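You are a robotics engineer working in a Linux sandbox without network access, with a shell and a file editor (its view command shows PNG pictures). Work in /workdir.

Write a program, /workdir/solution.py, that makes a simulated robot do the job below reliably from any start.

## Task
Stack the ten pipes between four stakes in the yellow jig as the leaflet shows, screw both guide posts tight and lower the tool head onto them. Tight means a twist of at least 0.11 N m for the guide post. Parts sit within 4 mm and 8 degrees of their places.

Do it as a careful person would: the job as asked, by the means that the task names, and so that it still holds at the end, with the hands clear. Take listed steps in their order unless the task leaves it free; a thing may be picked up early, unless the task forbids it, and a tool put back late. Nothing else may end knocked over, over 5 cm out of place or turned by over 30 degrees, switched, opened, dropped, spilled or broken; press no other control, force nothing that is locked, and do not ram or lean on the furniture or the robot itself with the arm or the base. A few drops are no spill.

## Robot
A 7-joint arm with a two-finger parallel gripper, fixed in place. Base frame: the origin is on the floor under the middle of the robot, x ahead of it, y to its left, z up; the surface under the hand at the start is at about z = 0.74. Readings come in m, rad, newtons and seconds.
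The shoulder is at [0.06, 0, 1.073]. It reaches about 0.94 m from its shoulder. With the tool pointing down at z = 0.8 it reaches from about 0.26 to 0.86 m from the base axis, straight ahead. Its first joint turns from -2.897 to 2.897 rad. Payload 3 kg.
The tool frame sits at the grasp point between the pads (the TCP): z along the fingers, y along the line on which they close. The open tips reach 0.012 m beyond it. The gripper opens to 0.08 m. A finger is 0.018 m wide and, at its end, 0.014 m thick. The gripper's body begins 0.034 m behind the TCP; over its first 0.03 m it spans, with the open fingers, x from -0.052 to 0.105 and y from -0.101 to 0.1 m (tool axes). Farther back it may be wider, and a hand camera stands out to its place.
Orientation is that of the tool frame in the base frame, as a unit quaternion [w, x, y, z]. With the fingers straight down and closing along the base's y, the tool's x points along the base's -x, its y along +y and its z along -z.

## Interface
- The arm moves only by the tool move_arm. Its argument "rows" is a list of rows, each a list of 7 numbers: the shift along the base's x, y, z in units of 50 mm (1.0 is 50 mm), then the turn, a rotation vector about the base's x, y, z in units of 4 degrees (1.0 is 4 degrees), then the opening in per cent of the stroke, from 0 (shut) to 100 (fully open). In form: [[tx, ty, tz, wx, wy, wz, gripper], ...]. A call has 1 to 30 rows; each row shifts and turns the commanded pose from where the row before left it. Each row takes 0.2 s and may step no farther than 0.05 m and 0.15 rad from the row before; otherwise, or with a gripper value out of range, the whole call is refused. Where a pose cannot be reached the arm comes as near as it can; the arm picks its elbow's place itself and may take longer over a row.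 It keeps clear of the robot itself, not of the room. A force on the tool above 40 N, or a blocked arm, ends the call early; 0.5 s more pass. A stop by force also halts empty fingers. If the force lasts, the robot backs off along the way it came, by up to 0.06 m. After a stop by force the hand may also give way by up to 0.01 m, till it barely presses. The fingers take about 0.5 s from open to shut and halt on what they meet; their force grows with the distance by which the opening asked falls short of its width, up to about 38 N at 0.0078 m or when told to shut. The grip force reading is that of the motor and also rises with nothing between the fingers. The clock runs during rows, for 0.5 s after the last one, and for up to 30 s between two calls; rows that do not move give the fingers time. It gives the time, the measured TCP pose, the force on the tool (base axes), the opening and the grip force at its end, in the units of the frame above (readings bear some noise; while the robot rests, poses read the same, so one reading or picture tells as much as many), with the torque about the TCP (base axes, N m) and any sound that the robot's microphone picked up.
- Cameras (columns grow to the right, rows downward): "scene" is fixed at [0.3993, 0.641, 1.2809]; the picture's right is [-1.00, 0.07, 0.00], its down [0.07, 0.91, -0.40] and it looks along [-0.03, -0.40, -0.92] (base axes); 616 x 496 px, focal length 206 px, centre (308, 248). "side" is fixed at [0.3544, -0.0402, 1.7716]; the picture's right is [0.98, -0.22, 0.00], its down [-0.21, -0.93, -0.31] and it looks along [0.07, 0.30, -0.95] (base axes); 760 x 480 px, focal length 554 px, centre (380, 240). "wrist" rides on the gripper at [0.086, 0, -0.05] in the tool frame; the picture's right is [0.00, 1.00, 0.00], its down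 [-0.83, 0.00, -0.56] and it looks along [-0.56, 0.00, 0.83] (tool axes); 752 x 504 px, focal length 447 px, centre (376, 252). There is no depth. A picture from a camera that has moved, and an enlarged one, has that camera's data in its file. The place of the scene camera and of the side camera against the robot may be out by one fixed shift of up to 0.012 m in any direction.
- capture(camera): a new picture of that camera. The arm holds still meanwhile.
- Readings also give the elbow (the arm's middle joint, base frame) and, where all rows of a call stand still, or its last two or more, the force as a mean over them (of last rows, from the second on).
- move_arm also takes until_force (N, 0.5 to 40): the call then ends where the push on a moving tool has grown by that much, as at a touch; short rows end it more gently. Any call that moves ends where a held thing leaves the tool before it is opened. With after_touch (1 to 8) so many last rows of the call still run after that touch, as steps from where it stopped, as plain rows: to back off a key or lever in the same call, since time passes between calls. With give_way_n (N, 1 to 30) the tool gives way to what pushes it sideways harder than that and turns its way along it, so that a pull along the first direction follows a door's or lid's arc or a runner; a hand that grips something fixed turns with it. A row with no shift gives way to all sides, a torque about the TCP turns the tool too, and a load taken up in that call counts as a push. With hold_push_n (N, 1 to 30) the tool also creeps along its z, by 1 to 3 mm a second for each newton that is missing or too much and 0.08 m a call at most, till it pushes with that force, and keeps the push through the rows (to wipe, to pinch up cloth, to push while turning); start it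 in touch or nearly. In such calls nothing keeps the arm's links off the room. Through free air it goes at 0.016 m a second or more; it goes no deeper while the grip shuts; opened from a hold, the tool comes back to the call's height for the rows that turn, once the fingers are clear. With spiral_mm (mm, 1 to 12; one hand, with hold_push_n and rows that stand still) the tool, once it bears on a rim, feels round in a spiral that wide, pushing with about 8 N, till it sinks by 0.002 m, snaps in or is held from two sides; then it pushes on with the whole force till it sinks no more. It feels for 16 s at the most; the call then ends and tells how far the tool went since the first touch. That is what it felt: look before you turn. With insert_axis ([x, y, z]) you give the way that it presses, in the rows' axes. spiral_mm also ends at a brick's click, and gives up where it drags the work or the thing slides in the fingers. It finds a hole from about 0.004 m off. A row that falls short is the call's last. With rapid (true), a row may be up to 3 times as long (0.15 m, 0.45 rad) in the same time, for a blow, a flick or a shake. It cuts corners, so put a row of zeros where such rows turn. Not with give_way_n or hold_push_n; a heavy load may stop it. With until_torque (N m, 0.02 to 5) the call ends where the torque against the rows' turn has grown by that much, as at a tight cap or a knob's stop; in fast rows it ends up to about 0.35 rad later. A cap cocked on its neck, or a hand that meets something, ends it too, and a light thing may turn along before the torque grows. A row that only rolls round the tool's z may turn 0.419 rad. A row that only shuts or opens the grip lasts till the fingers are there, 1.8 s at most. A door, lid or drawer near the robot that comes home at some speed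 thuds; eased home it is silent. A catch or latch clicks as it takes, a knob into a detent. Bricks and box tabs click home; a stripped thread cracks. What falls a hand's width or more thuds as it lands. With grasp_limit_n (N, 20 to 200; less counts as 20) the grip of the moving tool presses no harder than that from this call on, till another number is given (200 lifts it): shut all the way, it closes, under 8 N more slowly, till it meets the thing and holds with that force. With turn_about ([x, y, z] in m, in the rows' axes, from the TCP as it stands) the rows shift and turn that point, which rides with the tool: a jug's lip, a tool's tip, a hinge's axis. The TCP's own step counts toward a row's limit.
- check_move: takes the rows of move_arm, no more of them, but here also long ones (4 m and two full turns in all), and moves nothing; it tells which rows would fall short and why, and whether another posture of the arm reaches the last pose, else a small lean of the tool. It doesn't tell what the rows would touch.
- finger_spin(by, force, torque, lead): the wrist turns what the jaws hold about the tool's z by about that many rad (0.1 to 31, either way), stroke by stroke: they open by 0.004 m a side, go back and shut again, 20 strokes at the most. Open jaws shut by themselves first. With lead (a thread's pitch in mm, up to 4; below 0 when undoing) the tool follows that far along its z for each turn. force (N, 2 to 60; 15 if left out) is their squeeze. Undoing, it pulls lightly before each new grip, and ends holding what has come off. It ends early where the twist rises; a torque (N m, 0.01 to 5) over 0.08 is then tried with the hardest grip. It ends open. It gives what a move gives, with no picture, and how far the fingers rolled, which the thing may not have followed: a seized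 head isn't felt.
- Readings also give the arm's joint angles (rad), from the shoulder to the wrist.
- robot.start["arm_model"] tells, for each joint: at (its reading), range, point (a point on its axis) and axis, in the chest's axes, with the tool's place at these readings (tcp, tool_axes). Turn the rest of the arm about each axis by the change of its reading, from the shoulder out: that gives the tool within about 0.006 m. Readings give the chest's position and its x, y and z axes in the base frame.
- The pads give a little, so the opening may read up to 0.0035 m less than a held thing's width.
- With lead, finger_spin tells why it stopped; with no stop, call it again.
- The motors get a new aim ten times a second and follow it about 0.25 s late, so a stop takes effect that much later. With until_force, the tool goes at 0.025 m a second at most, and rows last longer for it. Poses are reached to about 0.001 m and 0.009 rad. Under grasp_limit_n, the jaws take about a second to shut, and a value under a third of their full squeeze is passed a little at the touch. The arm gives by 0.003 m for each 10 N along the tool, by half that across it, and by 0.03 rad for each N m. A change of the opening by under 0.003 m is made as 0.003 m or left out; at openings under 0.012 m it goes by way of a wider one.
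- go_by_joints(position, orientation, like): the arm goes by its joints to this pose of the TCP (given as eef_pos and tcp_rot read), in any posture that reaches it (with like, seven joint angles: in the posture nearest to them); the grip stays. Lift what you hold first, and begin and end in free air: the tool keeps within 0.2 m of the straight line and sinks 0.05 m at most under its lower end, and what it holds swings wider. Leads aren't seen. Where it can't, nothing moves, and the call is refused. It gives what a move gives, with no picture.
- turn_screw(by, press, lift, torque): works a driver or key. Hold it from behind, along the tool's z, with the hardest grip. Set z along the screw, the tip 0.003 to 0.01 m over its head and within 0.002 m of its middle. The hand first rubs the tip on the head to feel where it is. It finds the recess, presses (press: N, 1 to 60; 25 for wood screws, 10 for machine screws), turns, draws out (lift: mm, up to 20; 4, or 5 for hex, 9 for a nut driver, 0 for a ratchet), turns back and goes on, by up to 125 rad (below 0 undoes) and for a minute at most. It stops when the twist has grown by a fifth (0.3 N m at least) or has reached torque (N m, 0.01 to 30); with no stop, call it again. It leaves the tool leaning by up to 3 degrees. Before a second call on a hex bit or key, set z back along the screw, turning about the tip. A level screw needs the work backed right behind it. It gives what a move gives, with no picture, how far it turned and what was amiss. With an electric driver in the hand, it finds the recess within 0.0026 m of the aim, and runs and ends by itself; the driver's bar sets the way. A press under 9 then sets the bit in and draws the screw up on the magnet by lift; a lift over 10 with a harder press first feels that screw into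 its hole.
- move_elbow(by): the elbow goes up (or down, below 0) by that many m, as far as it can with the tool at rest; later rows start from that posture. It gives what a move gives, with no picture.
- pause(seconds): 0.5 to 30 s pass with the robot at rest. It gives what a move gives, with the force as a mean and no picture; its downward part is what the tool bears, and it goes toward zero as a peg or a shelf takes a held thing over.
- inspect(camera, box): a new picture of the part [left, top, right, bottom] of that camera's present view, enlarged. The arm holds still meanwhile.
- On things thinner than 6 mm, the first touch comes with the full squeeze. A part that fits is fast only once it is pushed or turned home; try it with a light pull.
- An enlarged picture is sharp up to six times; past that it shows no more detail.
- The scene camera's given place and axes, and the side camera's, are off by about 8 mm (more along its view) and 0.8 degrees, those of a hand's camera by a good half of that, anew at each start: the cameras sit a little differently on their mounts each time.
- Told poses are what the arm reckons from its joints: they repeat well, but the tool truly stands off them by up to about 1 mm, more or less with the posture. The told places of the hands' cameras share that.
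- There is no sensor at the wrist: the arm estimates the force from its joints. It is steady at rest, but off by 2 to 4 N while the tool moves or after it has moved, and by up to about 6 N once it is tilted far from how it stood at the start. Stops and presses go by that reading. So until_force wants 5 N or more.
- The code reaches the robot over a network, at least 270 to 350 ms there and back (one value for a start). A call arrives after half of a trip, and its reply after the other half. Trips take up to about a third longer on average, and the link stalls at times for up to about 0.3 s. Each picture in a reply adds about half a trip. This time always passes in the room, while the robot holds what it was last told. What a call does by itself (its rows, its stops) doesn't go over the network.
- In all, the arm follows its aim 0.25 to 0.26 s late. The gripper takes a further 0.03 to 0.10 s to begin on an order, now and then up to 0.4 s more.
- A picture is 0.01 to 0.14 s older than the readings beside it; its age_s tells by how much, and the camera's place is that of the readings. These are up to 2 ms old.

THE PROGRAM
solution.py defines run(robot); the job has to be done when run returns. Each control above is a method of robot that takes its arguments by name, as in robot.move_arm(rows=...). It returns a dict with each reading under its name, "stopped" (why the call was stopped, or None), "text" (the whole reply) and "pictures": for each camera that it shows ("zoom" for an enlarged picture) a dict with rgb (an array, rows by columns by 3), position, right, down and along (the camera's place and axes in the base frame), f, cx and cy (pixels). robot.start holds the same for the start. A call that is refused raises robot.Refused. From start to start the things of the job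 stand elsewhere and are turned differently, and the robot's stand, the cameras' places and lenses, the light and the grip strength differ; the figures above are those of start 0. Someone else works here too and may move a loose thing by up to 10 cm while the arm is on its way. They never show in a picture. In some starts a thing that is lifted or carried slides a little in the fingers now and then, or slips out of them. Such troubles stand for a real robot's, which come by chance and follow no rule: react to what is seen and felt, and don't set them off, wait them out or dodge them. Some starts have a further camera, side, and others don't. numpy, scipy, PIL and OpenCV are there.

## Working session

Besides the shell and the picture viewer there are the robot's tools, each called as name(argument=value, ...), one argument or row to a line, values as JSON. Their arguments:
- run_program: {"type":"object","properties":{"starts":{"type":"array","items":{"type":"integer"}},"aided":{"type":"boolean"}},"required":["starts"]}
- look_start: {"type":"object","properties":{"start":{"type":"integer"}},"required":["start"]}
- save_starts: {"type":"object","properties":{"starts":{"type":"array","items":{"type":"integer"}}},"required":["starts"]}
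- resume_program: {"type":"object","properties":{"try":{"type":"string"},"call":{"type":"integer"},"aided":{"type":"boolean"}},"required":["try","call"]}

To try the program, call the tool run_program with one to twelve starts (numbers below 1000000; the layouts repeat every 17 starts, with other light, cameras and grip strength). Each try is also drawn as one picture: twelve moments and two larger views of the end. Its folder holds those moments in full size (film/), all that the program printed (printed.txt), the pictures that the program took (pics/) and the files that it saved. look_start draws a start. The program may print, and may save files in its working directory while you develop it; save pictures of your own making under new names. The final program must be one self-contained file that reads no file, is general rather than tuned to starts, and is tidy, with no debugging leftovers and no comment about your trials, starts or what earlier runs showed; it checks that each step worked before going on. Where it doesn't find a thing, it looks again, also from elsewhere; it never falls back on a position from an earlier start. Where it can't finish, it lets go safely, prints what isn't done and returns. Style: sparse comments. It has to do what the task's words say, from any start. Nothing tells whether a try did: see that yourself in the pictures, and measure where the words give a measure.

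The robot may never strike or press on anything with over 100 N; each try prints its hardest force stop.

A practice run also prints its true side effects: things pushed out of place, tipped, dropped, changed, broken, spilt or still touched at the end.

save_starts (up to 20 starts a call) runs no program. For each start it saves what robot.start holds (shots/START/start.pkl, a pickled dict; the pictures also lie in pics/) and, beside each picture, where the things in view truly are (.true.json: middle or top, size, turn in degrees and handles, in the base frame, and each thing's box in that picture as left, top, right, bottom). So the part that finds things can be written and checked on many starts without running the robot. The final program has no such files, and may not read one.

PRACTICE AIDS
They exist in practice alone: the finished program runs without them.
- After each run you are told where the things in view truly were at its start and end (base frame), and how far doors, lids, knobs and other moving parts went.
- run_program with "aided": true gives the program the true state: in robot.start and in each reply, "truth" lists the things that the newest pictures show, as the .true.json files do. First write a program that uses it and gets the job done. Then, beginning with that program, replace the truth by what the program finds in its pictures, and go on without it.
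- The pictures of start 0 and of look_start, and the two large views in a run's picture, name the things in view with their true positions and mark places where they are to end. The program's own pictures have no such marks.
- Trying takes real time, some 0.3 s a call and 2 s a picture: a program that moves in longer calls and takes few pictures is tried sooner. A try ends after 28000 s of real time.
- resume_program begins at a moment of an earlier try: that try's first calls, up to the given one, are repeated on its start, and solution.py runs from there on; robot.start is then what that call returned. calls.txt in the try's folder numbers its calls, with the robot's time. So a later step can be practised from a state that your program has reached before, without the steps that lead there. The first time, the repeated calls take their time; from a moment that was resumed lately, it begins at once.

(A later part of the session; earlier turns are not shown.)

```bash
cd /workdir && ls && wc -l src/*.py && cat src/a_geom.py src/b_kit.py
```

```text
build.py
cal.pkl
cal003.npy
colstat.py
data.py
dev.py
dimfit.py
drops.py
dump.py
ed.py
exp2.py
exp_full.py
exp_tip.py
exp_tq.py
lib0.py
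lib1.py
m1.py
m2.py
m3.py
m4.py
meas.py
mock.py
offs.py
par.sh
pics
rep.py
runs
sheet.py
shots
show.py
solution.py
src
start0
t1.py
t2.py
t3.py
t_all.py
t_bias.py
t_cal.py
t_case.py
t_case2.py
t_chain.py
t_col.py
t_confirm.py
t_cover.py
t_dims.py
t_ends.py
t_fits.py
t_hand.py
t_head.py
t_held.py
t_inhand.py
t_leaf.py
t_leaf2.py
t_leaf3.py
t_lost.py
t_map.py
t_mask.py
t_mouth.py
t_one.py
t_p.py
t_piv.py
t_plan.py
t_push.py
t_search.py
t_tint.py
t_true.py
t_wb.py
t_width.py
tail.py
v
  192 src/a_geom.py
  132 src/b_kit.py
  322 src/c_vision.py
  155 src/d_arm.py
  297 src/e_plan.py
  465 src/f_job.py
 1563 total
"""Builds the pipe stack in the yellow jig: stakes, pipes 4-3-2-1, guide posts, tool head."""
import re
from collections import Counter, namedtuple
from contextlib import suppress
from functools import lru_cache
from itertools import product

import cv2
import numpy as np
from scipy.sparse.csgraph import dijkstra
from scipy.spatial.transform import Rotation

X, Y, Z = np.eye(3)
DEG = np.pi / 180
TABLE = 0.74
SHOULDER = np.array([0.06, 0, 1.073])


class Trouble(Exception):
    """The job can't be finished."""


class Upset(Exception):
    """A step went wrong; the bench has to be looked over before going on."""


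# ---------------------------------------------------------------- geometry

def unit(v):
    return v / np.maximum(np.linalg.norm(v, axis=-1, keepdims=True), 1e-9)


def dot(a, b):
    return np.einsum("...i,...i", a, b)


def angle(a, b):
    return np.arccos(np.clip(dot(unit(a), unit(b)), -1, 1))


def pose(shift=(0, 0, 0), turn=(0, 0, 0)):
    """4x4 poses from shifts and rotation vectors, one or many."""
    shift, turn = np.broadcast_arrays(np.asarray(shift, float), np.asarray(turn, float))
    T = np.zeros(shift.shape[:-1] + (4, 4))
    T[..., :3, :3] = Rotation.from_rotvec(turn.reshape(-1, 3).copy()).as_matrix().reshape(shift.shape + (3,))
    T[..., :3, 3], T[..., 3, 3] = shift, 1
    return T


def origin(T):
    return T[..., :3, 3]


def axis(T, k=2):
    return T[..., :3, k]


def rotated(T, v):
    return v @ np.swapaxes(T[..., :3, :3], -1, -2)


def placed(T, points):
    return rotated(T, points) + (origin(T)[..., None, :] if T.ndim > 2 else origin(T))


def shifted(T, by):
    return pose(by) @ T


def turned(T, by, about=None):
    about = origin(T) if about is None else about
    return pose(about, by) @ pose(-about) @ T


def swing(a, b):
    """The shortest rotation vector that takes direction a to b."""
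    return unit(np.cross(a, b) + 1e-7 * X) * angle(a, b)[..., None]


def turn_between(A, B):
    return Rotation.from_matrix(B[:3, :3] @ A[:3, :3].T).as_rotvec()


def steps(low, high, step):
    return np.linspace(low, high, int(np.ceil((high - low) / step - 1e-6)) + 1)


def grid(*ranges):
    return np.stack(np.meshgrid(*ranges, indexing="ij"), -1).reshape(-1, len(ranges))


# ---------------------------------------------------------------- shapes

PLAIN, YELLOW, BLUE, STEEL, BLACK, RED, WHITE = range(7)
Solid = namedtuple("Solid", "centre half radius tint bore drawn")


def box(centre, size, tint=PLAIN, drawn=True):
    return Solid(np.array(centre, float), np.array(size) / 2, 0, tint, 0, drawn)


def rod(low, high, width, tint=PLAIN, at=(0, 0), bore=0, drawn=True):
    half = np.array([width, width, high - low]) / 2
    return Solid(np.array([*at, (low + high) / 2]), half, width / 2, tint, bore / 2, drawn)


def edge_samples(solid, spacing):
    """Rows of point, tangent, the two faces' normals, outline radius and tint."""
    def along(half):
        count = max(2, round(2 * half / spacing))
        return (2 * (np.arange(count) + 0.5) / count - 1) * half

    def row(point, tangent, first, second, radius=0):
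        return [*(solid.centre + point), *tangent, *first, *second, radius, solid.tint]

    half, rows = solid.half, []
    if solid.radius:
        rows += [row(z * Z, side * Z, 0 * Z, 0 * Z, solid.radius) for side in (1, -1) for z in along(half[2])]
        for a in np.arange(20) * np.pi / 10:
            out = np.cos(a) * X + np.sin(a) * Y
            for cap in (Z, -Z):
                rows.append(row(solid.radius * out + half * cap, np.cross(Z, out), cap, out))
                if solid.bore:
                    rows.append(row(solid.bore * out + half * cap, np.cross(Z, out), cap, cap))
    else:
        for run, first, second in ((X, Y, Z), (Y, Z, X), (Z, X, Y)):
            for a, b in grid((1, -1), (1, -1)):
                corner = half * (a * first + b * second)
                rows += [row(corner + s * run, run, a * first, b * second) for s in along(half @ run)]
    return rows


class Shape:
    """A rigid thing made of boxes and of rods along its z."""

    def __init__(self, solids, spacing=0.005):
        self.solids = solids
        self.centres = np.array([s.centre for s in solids])
        self.halves = np.array([s.half for s in solids])
        self.radii = np.array([s.radius for s in solids])
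        self.low, self.high = (self.centres - self.halves).min(0), (self.centres + self.halves).max(0)
        rows = np.array([r for s in solids if s.drawn for r in edge_samples(s, spacing)]).reshape(-1, 14)
        lifted = rows[:, :3] + rows[:, 12:13] * Y + 2e-4 * (rows[:, 6:9] + rows[:, 9:12])
        self.edges = rows[self.distance(lifted) > -1e-4]

    def distance(self, points):
        q = abs(points[..., None, :] - self.centres) - self.halves
        a, b, up = q[..., 0] + self.radii, q[..., 1] + self.radii, q[..., 2]
        side = np.hypot(np.maximum(a, 0), np.maximum(b, 0)) + np.minimum(np.maximum(a, b), 0) - self.radii
        return (np.hypot(np.maximum(side, 0), np.maximum(up, 0)) + np.minimum(np.maximum(side, up), 0)).min(-1)

    def surface(self, spacing):
        """Points spread over the faces."""
        points = []
        for s in self.solids:
            block = grid(*(steps(-h, h, spacing) for h in s.half))
            block = block[(abs(block) > s.half - 1e-6).any(1)]
            if s.radius:
                block[:, :2] *= s.radius / np.maximum(np.hypot(block[:, 0], block[:, 1]), s.radius)[:, None]
            points.append(block + s.centre)
        points = np.concatenate(points)
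        return points[self.distance(points) > -1e-3]

    def outline(self, T, eye, pick=slice(None)):
        """The edges at pose(s) T as an eye sees them: points, outward normals, weights, which are rims, tints."""
        rows = self.edges[pick]
        point, tangent, first, second, radius = rows[:, :3], rows[:, 3:6], rows[:, 6:9], rows[:, 9:12], rows[:, 12]
        sight = dot(np.swapaxes(T[..., :3, :3], -1, -2), (eye - origin(T))[..., None, :])[..., None, :] - point
        across = np.cross(tangent, sight)
        gap = np.maximum(np.sqrt(dot(across, across)), 0.02)
        normal = across * (np.where(dot(across, first + second) < 0, -1, 1) / gap)[..., None]
        front, back = dot(sight, first) > 0, dot(sight, second) > 0
        weight = (front | back | (radius > 0)) * gap / np.sqrt(dot(sight, sight))
        point = point + normal * (radius * (1 + (radius / gap) ** 2 / 2))[..., None]
        return placed(T, point), rotated(T, normal), weight, (front ^ back) | (radius > 0), rows[:, 13].astype(int)


class Thing:
    def __init__(self, shape, T, kind=None):
        self.shape, self.pose, self.kind = shape, T, kind

    def reaches_into(self, low, high):
        middle = placed(self.pose, (self.shape.low + self.shape.high) / 2)
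        half = abs(self.pose[:3, :3]) @ (self.shape.high - self.shape.low) / 2
        return (middle - half < high).all() and (middle + half > low).all()

    def distance(self, points, cap=0.03):
        local = placed(np.linalg.inv(self.pose), points)
        near = ((local > self.shape.low - cap) & (local < self.shape.high + cap)).all(-1)
        gap = np.full(near.shape, cap)
        gap[near] = np.minimum(self.shape.distance(local[near]), cap)
        return gap
# ---------------------------------------------------------------- the hand

DOWN = pose(turn=np.pi * Y)
SIDES = (1, -1)
HAND_BODY = Shape([
    box((0, 0, -0.045), (0.042, 0.202, 0.022)),
    box((0, 0, -0.076), (0.064, 0.202, 0.048)),
    box((-0.04, 0, -0.075), (0.024, 0.036, 0.05)),
    box((0.068, 0, -0.068), (0.074, 0.05, 0.054)),
    rod(-0.2, -0.1, 0.1)], 0.1).surface(0.01)
HAND_CORNERS = np.r_[grid((0.021, -0.021), (0.101, -0.101), [-0.034]), grid((0.009, -0.009), (0.022, -0.022), [0.012])]


@lru_cache(None)
def hand_points(opening):
    """Points on the hand in the tool frame, and the extra room that each of them wants."""
    fingers = Shape([box((0, side * (opening / 2 + thick / 2), z), (wide, thick, 0.024)) for side in SIDES
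                     for wide, thick, z in ((0.018, 0.014, 0), (0.021, 0.026, -0.024))], 0.1).surface(0.006)
    return np.r_[fingers, HAND_BODY], np.repeat([0, 0.003], [len(fingers), len(HAND_BODY)])


def backed(T, by):
    return T @ pose(-np.multiply.outer(by, Z))


# ---------------------------------------------------------------- the kit

Grasp = namedtuple("Grasp", "pose width opening cost exact")


def grasps(width, alongs, pitches, cost=0.0, exact=True, gaps=(0.006,), depths=(0, 0.004, 0.007, 0.01)):
    """Tool poses in a part's frame, closing along its y. Only exact ones show the part well enough to seat it."""
    made = []
    for along, pitch, depth, gap in grid(alongs, np.array(pitches) * DEG, depths, gaps):
        corner = 0.012 * abs(np.sin(pitch)) + 0.009 * abs(np.cos(pitch))
        if depth == 0 or (width < 0.04 and abs(pitch) > 40 * DEG and depth < corner - 0.0043):
            T = pose((-depth * np.sign(pitch), 0, along)) @ DOWN @ pose(turn=-pitch * Y)
            made.append(Grasp(T, width, width + 2 * gap, cost + 80 * depth + 400 * (gaps[0] - gap), exact))
    return made


def directions(step, lowest):
    """Poses whose z axes cover the sky down to that far from the zenith."""
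    return pose(turn=[tilt * (np.cos(a) * X + np.sin(a) * Y) for tilt in steps(0, lowest * DEG, step * DEG)
                      for a in steps(0, 2 * np.pi, step * DEG / (np.sin(tilt) + 1e-3))[1:]])


class Kind:
    """A sort of part: how it looks, how it can lie and how it can be held.

    scores are the agreements that find such a part, and that confirm one; sag is how far it can slide in the grip."""

    def __init__(self, name, count, solids, tint, girth, scores, holds, guesses, twins, lying, slide=0.004, sag=0.0):
        self.name, self.count, self.shape, self.tint, self.girth = name, count, Shape(solids), tint, girth
        self.sure, self.likely = scores
        self.guesses, self.twins, self.lying, self.slide = guesses, twins, lying, slide
        self.sag, self.round = sag, len(twins) > 2
        self.long_axis = 2 if self.round else 1
        self.wobble = np.array([5, 5, 0 if self.round else 5])
        self.reach = min(girth / 4, 0.006)
        self.skin = self.shape.surface(0.008)
        self.core = np.outer(np.linspace(self.shape.low[2], self.shape.high[2], 12)[1:-1], Z)
        self.grasps = [g for g in holds if self.shape.distance(
            placed(backed(g.pose, steps(0, 0.03, 0.01)), hand_points(g.opening)[0])).min() > 0.0015]


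SPINS = pose(turn=np.outer(np.r_[steps(-165, 180, 15), 7, -7, 22, -22, 26, -26], DEG * Z))
EITHER_END = np.r_[SPINS, pose(turn=np.pi * X) @ SPINS]
END_TO_END = pose(turn=np.pi / 2 * Y) @ pose(turn=np.pi / 2 * Z)
TOP_DOWN, TIGHT = (0, 6, 12, 18, 25, 32), (0.006, 0.003)


def flat(height):
    return [pose(height * Z, np.pi / 2 * Y)]


STAKE = Kind(
    "stake", 4, [rod(-0.0357, 0.0357, 0.0118, BLUE), rod(-0.0375, 0.0375, 0.008, BLUE, drawn=False)],
    BLUE, 0.012, (0.29, 0.2),
    grasps(0.012, [0.0125], TOP_DOWN) + grasps(0.012, [0.0235], TOP_DOWN, 0.8)
    + grasps(0.012, (0.028, 0.02, 0.012, 0.004), (42, 48, 55), 0.5, gaps=TIGHT)
    + grasps(0.012, (0, 0.012, 0.022), (90, 70, -70, -90), 0.5, False, TIGHT)
    + grasps(0.012, [0.03], (90, 70, -70, -90), 2.5, False, TIGHT)
    + [Grasp(pose((-depth, aside, 0)) @ END_TO_END, 0.075, 0.08, 1 + 400 * depth + 200 * abs(aside), False)
       for depth, aside in grid((0.007, 0.0088, 0.0105), (0, 0.004, -0.004, 0.007, -0.007))],
    directions(12, 90), EITHER_END, flat(0.006), slide=0.02, sag=0.027)
PIPE = Kind(
    "pipe", 10, [rod(-0.0697, 0.0697, 0.0335, STEEL, bore=0.026)], STEEL, 0.034, (0.315, 0.21),
    [Grasp(pose((-0.0045, 0, along)) @ DOWN @ pose(turn=-np.pi / 2 * Y), 0.0337, 0.0337 + 2 * gap,
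           60 * abs(along + 0.004) + 400 * (0.006 - gap), True)
     for along, gap in grid((-0.004, 0.004, -0.012, 0.016, -0.024), TIGHT)]
    + grasps(0.0337, (0.04, 0.058), (0, 25, 48, 70, 90, -90), 2, False),
    directions(12, 90), EITHER_END, flat(0.017), slide=0.035)
POST = Kind(
    "guide post", 2, [rod(-0.1285, -0.1175, 0.01), rod(-0.1175, 0.0393, 0.0158), rod(-0.014, 0.014, 0.0236, BLACK),
                      rod(0.0393, 0.067, 0.01), rod(0.067, 0.0705, 0.005, drawn=False)],
    BLACK, 0.024, (0.3, 0.19),
    grasps(0.016, [0.0395], TOP_DOWN)
    + grasps(0.016, (-0.036, -0.045), (55, 60, 66, 73), 0.3, gaps=TIGHT, depths=(0, 0.005, 0.0075))
    + grasps(0.024, [0], (55, 60, 66, 73), 1.5, gaps=TIGHT, depths=(0, 0.004, 0.007))
    + grasps(0.016, [0.036], (42, 50), 3, gaps=TIGHT)
    + grasps(0.024, [0], (90, -70, -90), 0.8, False, TIGHT)
    + grasps(0.016, (-0.03, -0.045, -0.06), (90, 72, -72, -90), 0.5, False, TIGHT),
    directions(5, 115), SPINS, flat(0.012), slide=0.008, sag=0.027)
HEAD_RESTS = [pose(height * Z, turn * DEG * Y) for height, turn in ((0.065, 0), (0.024, 90), (0.022, 180))]
HEAD_ANGLES = grid(steps(9, 180, 9), steps(-45, 45, 15), steps(30, 360, 30))
HEAD = Kind(
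    "tool head", 1, [box((0, 0, 0), (0.0443, 0.0587, 0.0424), RED), box((0, 0, -0.026), (0.0178, 0.226, 0.0074)),
                     box((0, 0, -0.0328), (0.05, 0.056, 0.004)), box((0, 0, -0.05), (0.041, 0.04, 0.03), BLACK),
                     *(rod(-0.0294, -0.0164, 0.024, at=(0, side * 0.124), bore=0.0113) for side in SIDES)],
    RED, 0.055, (0.37, 0.35), grasps(0.06, [0.006], steps(-140, 140, 10), gaps=(0.01,)),
    pose(turn=Rotation.from_euler("ZXY", HEAD_ANGLES * DEG).as_rotvec()),
    pose(turn=[0 * Z, np.pi * Z]), HEAD_RESTS)
KINDS = PIPE, STAKE, HEAD, POST

# The jig's frame: x along its plate, y away from the robot, z = 0 on top of the plate.
PLATE, PITCH = 0.01, 0.0387
BENCH_TOP = (-0.62, 0.585), (-0.245, 0.26)
JIG = Shape([box((0, 0, -PLATE / 2), (0.2995, 0.1497, PLATE), YELLOW),
             *(rod(0, 0.0217, 0.03, at=(side * 0.124, 0), bore=0.01) for side in SIDES),
             *(rod(0, 0.0217, 0.024, YELLOW, at=at, bore=0.012) for at in grid((0.083, -0.083), (0.045, -0.045))),
             *(box((0, side * 0.045, 0.013), (0.14, 0.02, 0.026), drawn=False) for side in SIDES),
             *(box((x, y, 0.0158), (0.012, 0.02, 0.0316), drawn=False)
               for x, y in grid((0, PITCH, -PITCH), (0.045, -0.045)))], 0.008)
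BEVEL = Shape([box((0, 0, 0.006), (0.2975, 0.1477, 0.012))], 1)
LEAFLET = Shape([box((0, 0, 0.1485), (0.42, 0.001, 0.297), WHITE)], 0.02)
LEAFLET_ROOM, BACKDROP = (Shape([box((0, 0.054, 0.15), (wide, 0.12, 0.34))], 1) for wide in (0.45, 0.8))
LEAN = pose(turn=-30 * DEG * X)
CLUTTER = Shape([box((0, 0.44, 0.1), (1.6, 0.4, 0.2)), box((-0.8, 0, 0.1), (0.38, 0.8, 0.2))], 1)
SOCKET = Shape([box((0, 0, 0.003), (0.04, 0.065, 0.006), drawn=False), rod(0, 0.0245, 0.024)])
CRADLE = Shape([box((side * 0.045, 0, high / 2), (wide, long, high)) for side in SIDES
                for wide, long, high in ((0.026, 0.064, 0.0065), (0.021, 0.034, 0.025))], 0.1)
```

```bash
cd /workdir && cat src/d_arm.py src/e_plan.py
```

```text
# ---------------------------------------------------------------- the arm

UPPER_ARM, FOREARM, LONGEST_SPAN, ARM_RADIUS = 0.3266, 0.3928, 0.712, 0.06
MIDDLE_YAW = 45 * DEG


def wrist_of(T):
    """For tool poses: the way from shoulder to wrist, the level direction of reach, and the forearm's slope."""
    flange = origin(T) - 0.207 * axis(T) - SHOULDER
    out = unit(flange * (1, 1, 0))
    wrist = flange + 0.088 * unit(np.cross(np.cross(Z, out), axis(T)))
    span = np.linalg.norm(wrist, axis=-1)
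    dip = np.arccos(np.clip((FOREARM ** 2 + span ** 2 - UPPER_ARM ** 2) / (2 * FOREARM * span), -1, 1))
    return wrist, out, np.arcsin(wrist[..., 2] / span) - dip


def forearm_points(T):
    """The middles of balls that make up the wrist and the forearm."""
    wrist, out, slope = wrist_of(T)
    along = out * np.cos(slope) + Z * np.sin(slope)
    return SHOULDER + wrist + grid((0, -0.07, -0.14), (-0.025, 0.025, 0.075)) @ np.array([along, np.cross(Z, out)])


def polar(T):
    """Tool poses as radius, bearing, height, tilt about x and y, and yaw from the middle of the last joint's range."""
    x, y, z = np.moveaxis(origin(T) - SHOULDER * X, -1, 0)
    bearing, tilt = np.arctan2(y, x), swing(-Z, axis(T))
    back = -axis(pose(turn=-tilt) @ T, 0)
    yaw = (np.arctan2(back[..., 1], back[..., 0]) - bearing - MIDDLE_YAW + np.pi) % (2 * np.pi) - np.pi
    return np.stack([np.hypot(x, y), bearing, z, tilt[..., 0], tilt[..., 1], yaw], -1)


def cartesian(q):
    radius, bearing, z, tilt_x, tilt_y, yaw = q.T
    point = np.c_[radius * np.cos(bearing), radius * np.sin(bearing), z] + SHOULDER * X
    return pose(point, np.c_[tilt_x, tilt_y, 0 * z]) @ pose(turn=np.outer(yaw + bearing + MIDDLE_YAW, Z)) @ DOWN


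def strain(T):
    """How awkward tool poses are for the arm; infinite where they are out of its reach."""
    (wrist, out, slope), q = wrist_of(T), polar(T)
    span, tilt, yaw = np.linalg.norm(wrist, axis=-1), np.hypot(q[..., 3], q[..., 4]), abs(q[..., 5])
    bend = slope + 78 * DEG - np.arctan2(dot(axis(T), out), -T[..., 2, 2])
    cost = 1.5 * tilt ** 2 + 0.05 * yaw ** 2 + 0.6 * ramp(span, 0.68, LONGEST_SPAN) ** 2 + 5 * ramp(-bend, 0.15, 0.9)
    return np.where((span > LONGEST_SPAN) | (span < 0.27) | (yaw > 150 * DEG) | (tilt > 95 * DEG), np.inf, cost)


def eased(count):
    return (1 - np.cos(np.linspace(0, np.pi, int(np.ceil(count * np.pi / 2)) + 1)[1:, None])) / 2


def way(start, goal, height):
    """Three runs of poses: up to a height, across, and down to the goal; drawn in where the arm is too short."""
    corners, legs = polar(np.array([start, start, goal, goal])), []
    corners[1:3, 2] = height
    for a, b in zip(corners, corners[1:]):
        d = b - a
        length, turn = np.linalg.norm(d[:3] * (1, max(a[0], b[0]), 1)), np.linalg.norm([d[3], d[4], d[1] + d[5]])
        poses = cartesian(a + d * eased(max(length / 0.04, turn / 0.12, 0.1)))
        wrist, out, _ = wrist_of(poses)
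        excess = np.maximum(np.linalg.norm(wrist, axis=1, keepdims=True) - LONGEST_SPAN, 0)
        legs.append(shifted(poses, -1.1 * excess * out))
    return legs


class Arm:
    def __init__(self, robot):
        self.robot, self.reading, self.opening = robot, robot.start, 0.08
        self.aim, self.camera = self.pose, Camera()

    @property
    def pose(self):
        return pose(self.reading["eef_pos"], Rotation.from_quat(np.roll(self.reading["tcp_rot"], -1)).as_rotvec())

    def look(self):
        return View(self.robot.capture(camera="wrist")["pictures"]["wrist"], self.camera, rows=380)

    def rows(self, poses):
        return [[*np.r_[(origin(b) - origin(a)) / 0.05, turn_between(a, b) / (4 * DEG)].tolist(),
                 min(self.opening / 0.0008, 100)] for a, b in zip([self.aim, *poses], poses)]

    def reaches(self, poses):
        """Whether the robot says that it can pass through these poses."""
        try:
            return "fall short" not in self.robot.check_move(rows=self.rows(poses))["text"]
        except self.robot.Refused:
            return False

    def order(self, control, **arguments):
        """Runs a control after which the arm stays wherever it ends; returns why it was stopped."""
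        try:
            self.reading = getattr(self.robot, control)(**arguments)
        except self.robot.Refused as refusal:
            raise Upset(f"{control} was refused ({refusal})") from refusal
        self.aim = self.pose
        return self.reading["stopped"]

    def run(self, poses, **guard):
        """One call through a few poses; returns whether it came to the last."""
        stopped = self.order("move_arm", rows=self.rows(poses), **guard)
        if stopped and (not guard or "left the tool" in stopped):
            raise Upset(stopped)
        shift, turn = origin(poses[-1]) - origin(self.aim), turn_between(self.aim, poses[-1])
        if stopped or np.linalg.norm(shift) > 0.004 or np.linalg.norm(turn) > 0.025:
            return False
        self.aim = shifted(turned(self.aim, 0.8 * turn), 0.8 * shift)
        return True

    def line(self, goal, step):
        shift, turn = origin(goal) - origin(self.aim), turn_between(self.aim, goal)
        parts = eased(np.clip(max(np.linalg.norm(shift) / step, np.linalg.norm(turn) / 0.12), 0.1, 19))
        return [shifted(turned(self.aim, part * turn), part * shift) for part in parts]

    def follow(self, poses):
        for some in np.array_split(poses, 1 + len(poses) // 30):
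            if not self.run(some):
                near = np.linalg.norm(origin(some[-1]) - origin(self.aim)) < 0.1
                if not (near and self.run(self.line(some[-1], 0.03))):
                    self.unwind(0.15)
                    raise Upset("the arm fell short")

    def move(self, goal, step=0.03):
        self.follow(self.line(goal, step))

    def feel(self, goal, step=0.01):
        """Goes straight and slowly till the goal or a touch; returns how far short it ended."""
        self.run(self.line(goal, step), until_force=7.5)
        return np.linalg.norm(origin(goal) - origin(self.pose))

    def grip(self, opening):
        self.opening, aim = opening, self.aim
        if not self.order("move_arm", rows=self.rows([aim])):
            self.aim = aim
        return self.reading["width"]

    def wiggle_down(self, radius):
        self.order("move_arm", rows=self.rows([self.aim] * 5), hold_push_n=9, spiral_mm=radius, insert_axis=[0, 0, -1])

    def twist(self, by, torque):
        """Screws in what is between the fingers; returns whether the torque was reached, and the angle rolled."""
        stopped = self.order("finger_spin", by=by, force=30, torque=torque, lead=1.5)
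        rolled = re.search(r"fingers rolled: (\S+)", self.reading["text"])
        return "rose to the torque" in (stopped or ""), float(rolled[1]) if rolled else 0.0

    def unwind(self, rise=0.0):
        """Takes the arm, in free air, back to its plain posture if it has left that."""
        joints = self.reading["joint angles"]
        if abs(joints[2]) > 0.7 or abs(joints[4]) > 1.3:
            _, bearing, _, _, _, yaw = polar(self.pose)
            plain = [bearing, 0, 0, 2.1, 0, 1.1, -yaw - MIDDLE_YAW]
            try:
                self.order("go_by_joints", position=(origin(self.pose) + rise * Z).tolist(),
                           orientation=list(self.reading["tcp_rot"]), like=[float(a) for a in plain])
            except Upset:
                self.order("move_elbow", by=0.3)
# ---------------------------------------------------------------- planning

HOVER = 0.08
POINTINGS = (directions(20, 40)[:, None] @ SPINS[2:24:3] @ DOWN).reshape(-1, 4, 4)
Hold = namedtuple("Hold", "grasp source start spot goal")


def squared(T):
    """The pose turned about its z so that its x points down, or ahead if it stands."""
    x, y, _ = rotated(T[:3, :3].T, X if abs(T[2, 2]) > 0.9 else -Z)
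    return T @ pose(turn=np.arctan2(y, x) * Z)


class Spot:
    """A pose in which a part is taken or let go, depth deep in a socket or on a pin, and the pose it then rests in.

    At a snug spot there is just room for the hand, in the poses given by twins, among the parts already seated."""

    def __init__(self, kind, T, depth=0.0, rest=None, snug=False, touch=True, pull=0 * Z):
        if kind.round and not snug:
            T = squared(T)
        self.kind, self.pose, self.depth, self.snug, self.touch, self.pull = kind, T, depth, snug, touch, pull
        self.hover = depth + 0.018 + (kind.sag if depth else 0)
        self.rest = T if rest is None else rest
        self.twins = pose(turn=[0 * X, np.pi * X]) if snug else kind.twins
        self.body = Thing(kind.shape, self.rest, kind)
        self.part = None

    def holds(self, part):
        off, k = origin(part.pose) - origin(self.rest), self.kind.long_axis
        if self.snug:
            off = off - axis(self.rest) * np.clip(off @ axis(self.rest), -0.02, 0.02)
        return (part.kind is self.kind and np.linalg.norm(off[:2]) < 0.006 and abs(off[2]) < 0.009
                and abs(axis(part.pose, k) @ axis(self.rest, k)) > 0.99
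                and (part.kind is not HEAD or part.pose[2, 2] > 0.99))

    def around(self, tool):
        """The tool poses on the way in and out."""
        raised = shifted(tool, self.pull + np.outer((0, 0.3, 0.6, 1), self.hover * Z))
        return np.r_[[tool], backed(tool, steps(0.015, HOVER, 0.02)), raised]

    def blockers(self, grasp, tool, parts):
        hand = placed(self.around(tool), hand_points(grasp.opening)[0])
        return [part for part in parts if gaps(hand, [part], cap=0.004)[1:].min(initial=1) < 0.0035]

    def overhang(self):
        """How far the part lies from its rest along its axis, as a vector."""
        return (origin(self.part.pose) - origin(self.rest)) @ axis(self.rest) * axis(self.rest)

    def error(self):
        return np.linalg.norm(self.overhang())

    def hand_above(self, offset):
        """The easier of the two upright tool poses along a lying pipe, moved from its middle in the tool's axes."""
        tools = self.rest @ self.twins @ DOWN @ pose(turn=-np.pi / 2 * Y) @ pose(offset)
        return tools[strain(tools).argmin()]


def gaps(points, things, room=0.0, cap=0.03):
    """The least distance from the points to the table, and to each thing near them."""
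    low, high = points.reshape(-1, 3).min(0) - cap, points.reshape(-1, 3).max(0) + cap
    near = [thing for thing in things if thing.reaches_into(low, high)]
    return np.array([(d - room).min() for d in (points[..., 2] - TABLE, *(t.distance(points, cap) for t in near))])


class Stop:
    """All ways for the hand to be at a spot, by grasp and twin, with costs that are worked out when needed."""

    def __init__(self, spot, things, arriving=True, movable=()):
        self.spot, self.things, self.movable, self.grasps = spot, things, movable, spot.kind.grasps
        self.tools = (spot.pose @ spot.twins)[None] @ np.array([grasp.pose for grasp in self.grasps])[:, None]
        self.costs = strain(self.tools)
        self.costs[placed(self.tools, HAND_CORNERS)[..., 2].min(-1) < TABLE] = np.inf
        if arriving and (spot.depth or spot.snug):
            self.costs[[not grasp.exact for grasp in self.grasps]] = np.inf
        # A part that is laid on the bare table may roll a little, so the hand wants more room there.
        self.margin, self.unease = (0.012, 8) if arriving and not (spot.depth or spot.snug) else (0.008, 3)
        self.checked = ~np.isfinite(self.costs)

    def crowding(self, grasp, tool):
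        points, room = hand_points(grasp.opening)
        if gaps(placed(tool, points), self.things, room, 0.005).min() < 0.0005:
            return np.inf
        around = self.spot.around(tool)
        hand = gaps(placed(around, points), self.things, room, 0.012)
        arm = gaps(forearm_points(tool), self.things, ARM_RADIUS, 0.1)
        if min(hand.min(), arm.min()) < 0.0005 or np.isinf(strain(around)).any():
            return np.inf
        return (ramp(hand[0], 0.003, 0) + self.unease * np.sum(ramp(hand[1:], self.margin, 0) ** 2)
                + 5 * np.sum(ramp(arm, 0.04, 0) ** 2) + 5 * len(self.spot.blockers(grasp, tool, self.movable)))

    def settle(self, g):
        """Finds the best twin for a grasp; returns whether that was known already."""
        known = True
        while not self.checked[g, t := self.costs[g].argmin()]:
            self.costs[g, t] += self.crowding(self.grasps[g], self.tools[g, t])
            self.checked[g, t], known = True, False
        return known

    def best(self, g):
        t = self.costs[g].argmin()
        return self.spot.pose @ self.spot.twins[t], self.tools[g, t]

    def avoid(self, tool, cost=np.inf):
        """Makes the poses that are like this one dearer."""
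        alike = (angle(axis(self.tools), axis(tool)) < 5 * DEG) & (angle(axis(self.tools, 0), axis(tool, 0)) < 20 * DEG)
        self.costs[alike & (np.linalg.norm(origin(self.tools) - origin(tool), axis=-1) < 0.03)] += cost
        self.checked |= np.isinf(self.costs)


def cheapest(stops, goals):
    """The first hop, as stop and grasp, on the cheapest way from stop 0 to one of the last so many stops."""
    grasp_costs = np.array([grasp.cost for grasp in stops[0].grasps]) + 4
    places = np.array([origin(stop.spot.pose) for stop in stops])
    distances = np.linalg.norm(places[:, None] - places, axis=-1)
    ends = np.array([stop.costs.min(1) for stop in stops])
    for _ in range(1500):
        hops = ends[:, None] + (ends + grasp_costs)
        totals, before = dijkstra(hops.min(2) + distances, indices=0, return_predecessors=True)
        last = len(stops) - goals + totals[-goals:].argmin()
        if totals[last] > 45:
            break
        known = True
        while last:
            pair = before[last], last
            g, last = hops[pair].argmin(), pair[0]
            for k in pair:
                known &= stops[k].settle(g)
                ends[k, g] = stops[k].costs[g].min()
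        if known:
            return stops[pair[1]], g
    return None


class Bench:
    """What is known to be on the bench. Its frame is the jig's, on the table."""

    def __init__(self, jig):
        self.jig, self.frame = jig, jig.pose @ pose(-PLATE * Z)
        self.backdrop = Thing(BACKDROP, self.frame @ pose(0.17 * Y) @ LEAN)
        self.fixtures = [jig, Thing(BEVEL, self.frame), Thing(CLUTTER, self.frame), self.backdrop]
        self.parts, self.laid_out, self.homes, self.seats = [], [], [], list(self.plan())

    def plan(self):
        """The seats in the leaflet's order."""
        on_jig = self.jig.pose
        for y, x in grid((0.045, -0.045), (0.083, -0.083)):
            yield Spot(STAKE, on_jig @ pose((x, y, 0.039)), depth=0.0205)
        lying = pose(turn=-np.pi / 2 * X) @ pose(turn=np.pi / 2 * Z)
        for row, count in enumerate((4, 3, 2, 1)):
            for k in range(count):
                rest = np.array([((count - 1) / 2 - k) * PITCH, 0, 0.04 + 0.0276 * row])
                # The fingers don't fit between two pipes: one is set down a little aside and rolls home,
                # and the last of a row is let go just over its place from a hand that leans outward.
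                last = k > 0 and k == count - 1 and row == 0
                aside = (0, 0, 0.0085) if last else (-0.012, 0, 0.0053 if row else 0.0073) if k else (0, 0, 0)
                yield Spot(PIPE, on_jig @ pose(rest + aside, -27 * DEG * Y * last) @ lying,
                           rest=on_jig @ pose(rest) @ lying, snug=True, touch=not last)
        for x in (-0.124, 0.124):
            yield Spot(POST, on_jig @ pose((x, 0, 0.145)), depth=0.0055, rest=on_jig @ pose((x, 0, 0.1425)))
        yield Spot(HEAD, on_jig @ pose((0, 0, 0.2115), np.pi / 2 * Z), depth=0.029)

    def point(self, x, y, height=0.0):
        return placed(self.frame, np.array([x, y, height]))

    def contains(self, points):
        return (abs(placed(np.linalg.inv(self.frame), points)[:, :2]) < (0.52, 0.19)).all()

    def things(self, *but):
        return [thing for thing in self.fixtures + self.parts if thing not in but]

    def seated(self):
        return [seat.part for seat in self.seats if seat.part]

    def loose(self):
        return [part for part in self.parts if part not in self.seated()]

    def missing(self, kind):
        return kind.count - sum(part.kind is kind for part in self.parts)

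    def note_leaflet(self, T):
        """Once the leaflet is found, the hand needn't keep out of all the room behind the jig."""
        if T is not None:
            self.backdrop.shape, self.backdrop.pose = LEAFLET_ROOM, T

    def note_holders(self):
        """Adds the racks and sockets under the parts as they were laid out."""
        self.laid_out = list(self.parts)
        places = placed(np.linalg.inv(self.frame), np.array([origin(part.pose) for part in self.parts]))
        for part, (x, y, z) in zip(self.parts, places):
            under = self.frame @ pose((places[abs(places[:, 0] - x) < 0.015, 0].mean(), y, 0))
            if part.kind is PIPE and z > 0.025:
                self.fixtures.append(Thing(CRADLE, under))
            elif part.kind in (STAKE, POST) and abs(part.pose[2, 2]) > 0.98:
                self.fixtures.append(Thing(SOCKET, under))
                self.homes.append(Spot(part.kind, part.pose, depth=0.018 if part.kind is STAKE else 0.0105))

    def match(self):
        """Settles which parts are in their seats."""
        for seat in self.seats:
            seat.part = next((part for part in self.parts if seat.holds(part)), None)

    def in_the_way(self, part):
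        return gaps(placed(part.pose, part.kind.skin), [seat.body for seat in self.seats])[1:].min(initial=1) < 0.008

    @staticmethod
    def covering(part, others, moved=0 * Z):
        above = placed(shifted(part.pose, moved + np.outer((0.01, 0.02, 0.035), Z)), part.kind.skin)
        return [other for other in others if other is not part and gaps(above, [other]).min() < -0.002]

    def source(self, part):
        """The part's spot, with the pull that gets it out from under the stack; None if it is trapped."""
        if not self.covering(part, self.seated()):
            depth = max([spot.depth for spot in self.homes + self.seats if spot.holds(part)], default=0.0)
            return Spot(part.kind, part.pose, depth)
        for length in sorted(steps(-0.14, 0.14, 0.01), key=abs)[3:]:
            pull = length * axis(part.pose, part.kind.long_axis)
            pull[2] = max(pull[2], 0) + 0.002
            swept = placed(shifted(part.pose, np.outer(steps(0.1, 1, 0.1), pull)), part.kind.skin)
            if (gaps(swept, self.things(part)).min() > -0.003
                    and not self.covering(part, self.seated(), pull * (1 - 0.01 / abs(length)))):
                return Spot(part.kind, part.pose, pull=pull)
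        return None

    def rests(self, part, poses):
        """Free spots for the part: its kind's empty sockets, and the table between the fixtures."""
        kind, others = part.kind, [other for other in self.parts if other is not part]
        spots = [home for home in self.homes if home.kind is kind and not home.holds(part)
                 and gaps(placed(home.pose, kind.skin), others).min() > 0.004]
        keep_off, free = self.things(part) + [seat.body for seat in self.seats], []
        for x, y, yaw in grid(steps(-0.5, 0.48, 0.035), steps(-0.155, 0.125, 0.04), steps(0, 270, 90) * DEG):
            for lying in poses:
                T = self.frame @ pose((x, y, 0), yaw * Z) @ lying
                skin = placed(T, kind.skin[::2])
                if self.contains(skin):
                    free.append((gaps(skin, keep_off, cap=0.06)[1:].min(initial=0.06), T))
        for room, T in sorted(free, key=lambda f: -f[0]):
            if room > 0.015 and not any(np.linalg.norm(origin(T) - origin(spot.pose)) < 0.08 and
                                        np.linalg.norm(turn_between(T, spot.pose)) < 0.1 for spot in spots):
                spots.append(Spot(kind, T))
        return spots

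    def pushes(self, part):
        """Level pushes on a lying rod, as point, inward normal and shift; first those toward the most open ground."""
        kind, T, others, found = part.kind, squared(part.pose), self.things(part), []
        ends = {1: kind.shape.low[2], -1: kind.shape.high[2]}
        for side, length in grid(SIDES, (0.025, 0.05, 0.08)):
            on_end = grid([0], (0, 0.006, -0.006), [ends[side]])
            on_side = grid([0], [-side * kind.girth / 2], (0, 0.7 * ends[1], 0.7 * ends[-1]))
            for points, inward in ((on_end, side * Z), (on_side, side * Y)):
                inward = unit(rotated(T, inward) * (1, 1, 0))
                shift = length * inward
                swept = placed(shifted(T, np.outer(steps(0.2, 1, 0.2), shift) + 0.002 * Z), kind.skin)
                # Pushed sideways over an edge, a rod would roll away.
                borne = gaps(origin(T) + shift - (kind.girth / 2 + 0.004) * Z, others).min() < 0
                if (borne or points is on_end) and self.contains(swept[-1]) and gaps(swept, others).min() > -0.0015:
                    above = placed(shifted(T, shift + np.outer((0.02, 0.06), Z)), kind.core)
                    room = np.min([other.distance(above, 0.06) for other in others], 0).mean()
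                    found += [(room, point, inward, shift) for point in placed(T, points)]
        return [push[1:] for push in sorted(found, key=lambda push: -push[0])]

    def strokes(self, part):
        """For each push that the shut fingertips have room for, the tool's first and last pose."""
        (hand, room), others = hand_points(0), self.things(part)
        for (point, inward, shift), under in product(self.pushes(part), (0.0035, -0.0025)):
            tools = pose(turn=np.arctan2(inward[1], inward[0]) * Z) @ POINTINGS @ pose(-0.012 * Z)
            tips = placed(tools, hand[hand[:, 2] > -0.013])
            lowest = tips[..., 2].min(1)
            ahead = np.where(tips[..., 2] - lowest[:, None] < under + part.kind.girth / 2, tips @ inward, -1).max(1)
            tools = shifted(tools, point - np.outer(ahead + 0.004, inward) - np.outer(lowest + under, Z))
            costs = strain(tools) + strain(shifted(tools, shift))
            for tool in tools[np.argsort(costs)[:np.isfinite(costs).sum()]]:
                passed = shifted(tool, np.outer(steps(0, 1, 0.25), shift))
                checks = (tool, [part, *others]), (passed, others), (backed(passed[::4, None], (0.03, 0.06)), others)
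                if (all(gaps(placed(poses, hand), things, room, 0.005).min() > 0.0012 for poses, things in checks)
                        and gaps(forearm_points(tool), others, ARM_RADIUS, 0.1).min() > 0.01):
                    yield tool, passed[-1]
                    break

    def end_pushes(self, seat):
        """The tool's first and last poses for pushing a pipe home, easiest first; the hand leans off the stack."""
        out, (hand, room) = seat.overhang(), hand_points(0)
        rim = pose(origin(seat.rest) + PIPE.shape.high[2] * unit(out) + 0.007 * Z, np.arctan2(out[1], out[0]) * Z)
        lean, spin = grid((0, 22, 32, 42, 52), (0, 180)).T
        homes = rim @ pose(turn=np.outer(lean, DEG * Y)) @ pose((0.009, 0, 0.012), np.outer(spin, DEG * Z)) @ DOWN
        others = self.fixtures + [other.body for other in self.seats if other.part and other is not seat]
        costs = strain(homes)
        for home in homes[np.argsort(costs)[:np.isfinite(costs).sum()]]:
            start = shifted(home, out + 0.0065 * unit(out))
            passed = placed(np.r_[[home], backed(start, steps(0, 0.06, 0.02))], hand)
            if (gaps(passed, others, room).min() > 0.0005
                    and gaps(forearm_points(start), others, ARM_RADIUS, 0.1).min() > 0.005):
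                yield start, home

    def stop(self, part, spot, arriving=True, movable=()):
        beside = [self.jig, *(other for other in self.seated() if other.kind in (PIPE, STAKE))] if spot.snug else []
        return Stop(spot, self.things(part, *beside, *movable), arriving, movable)
```

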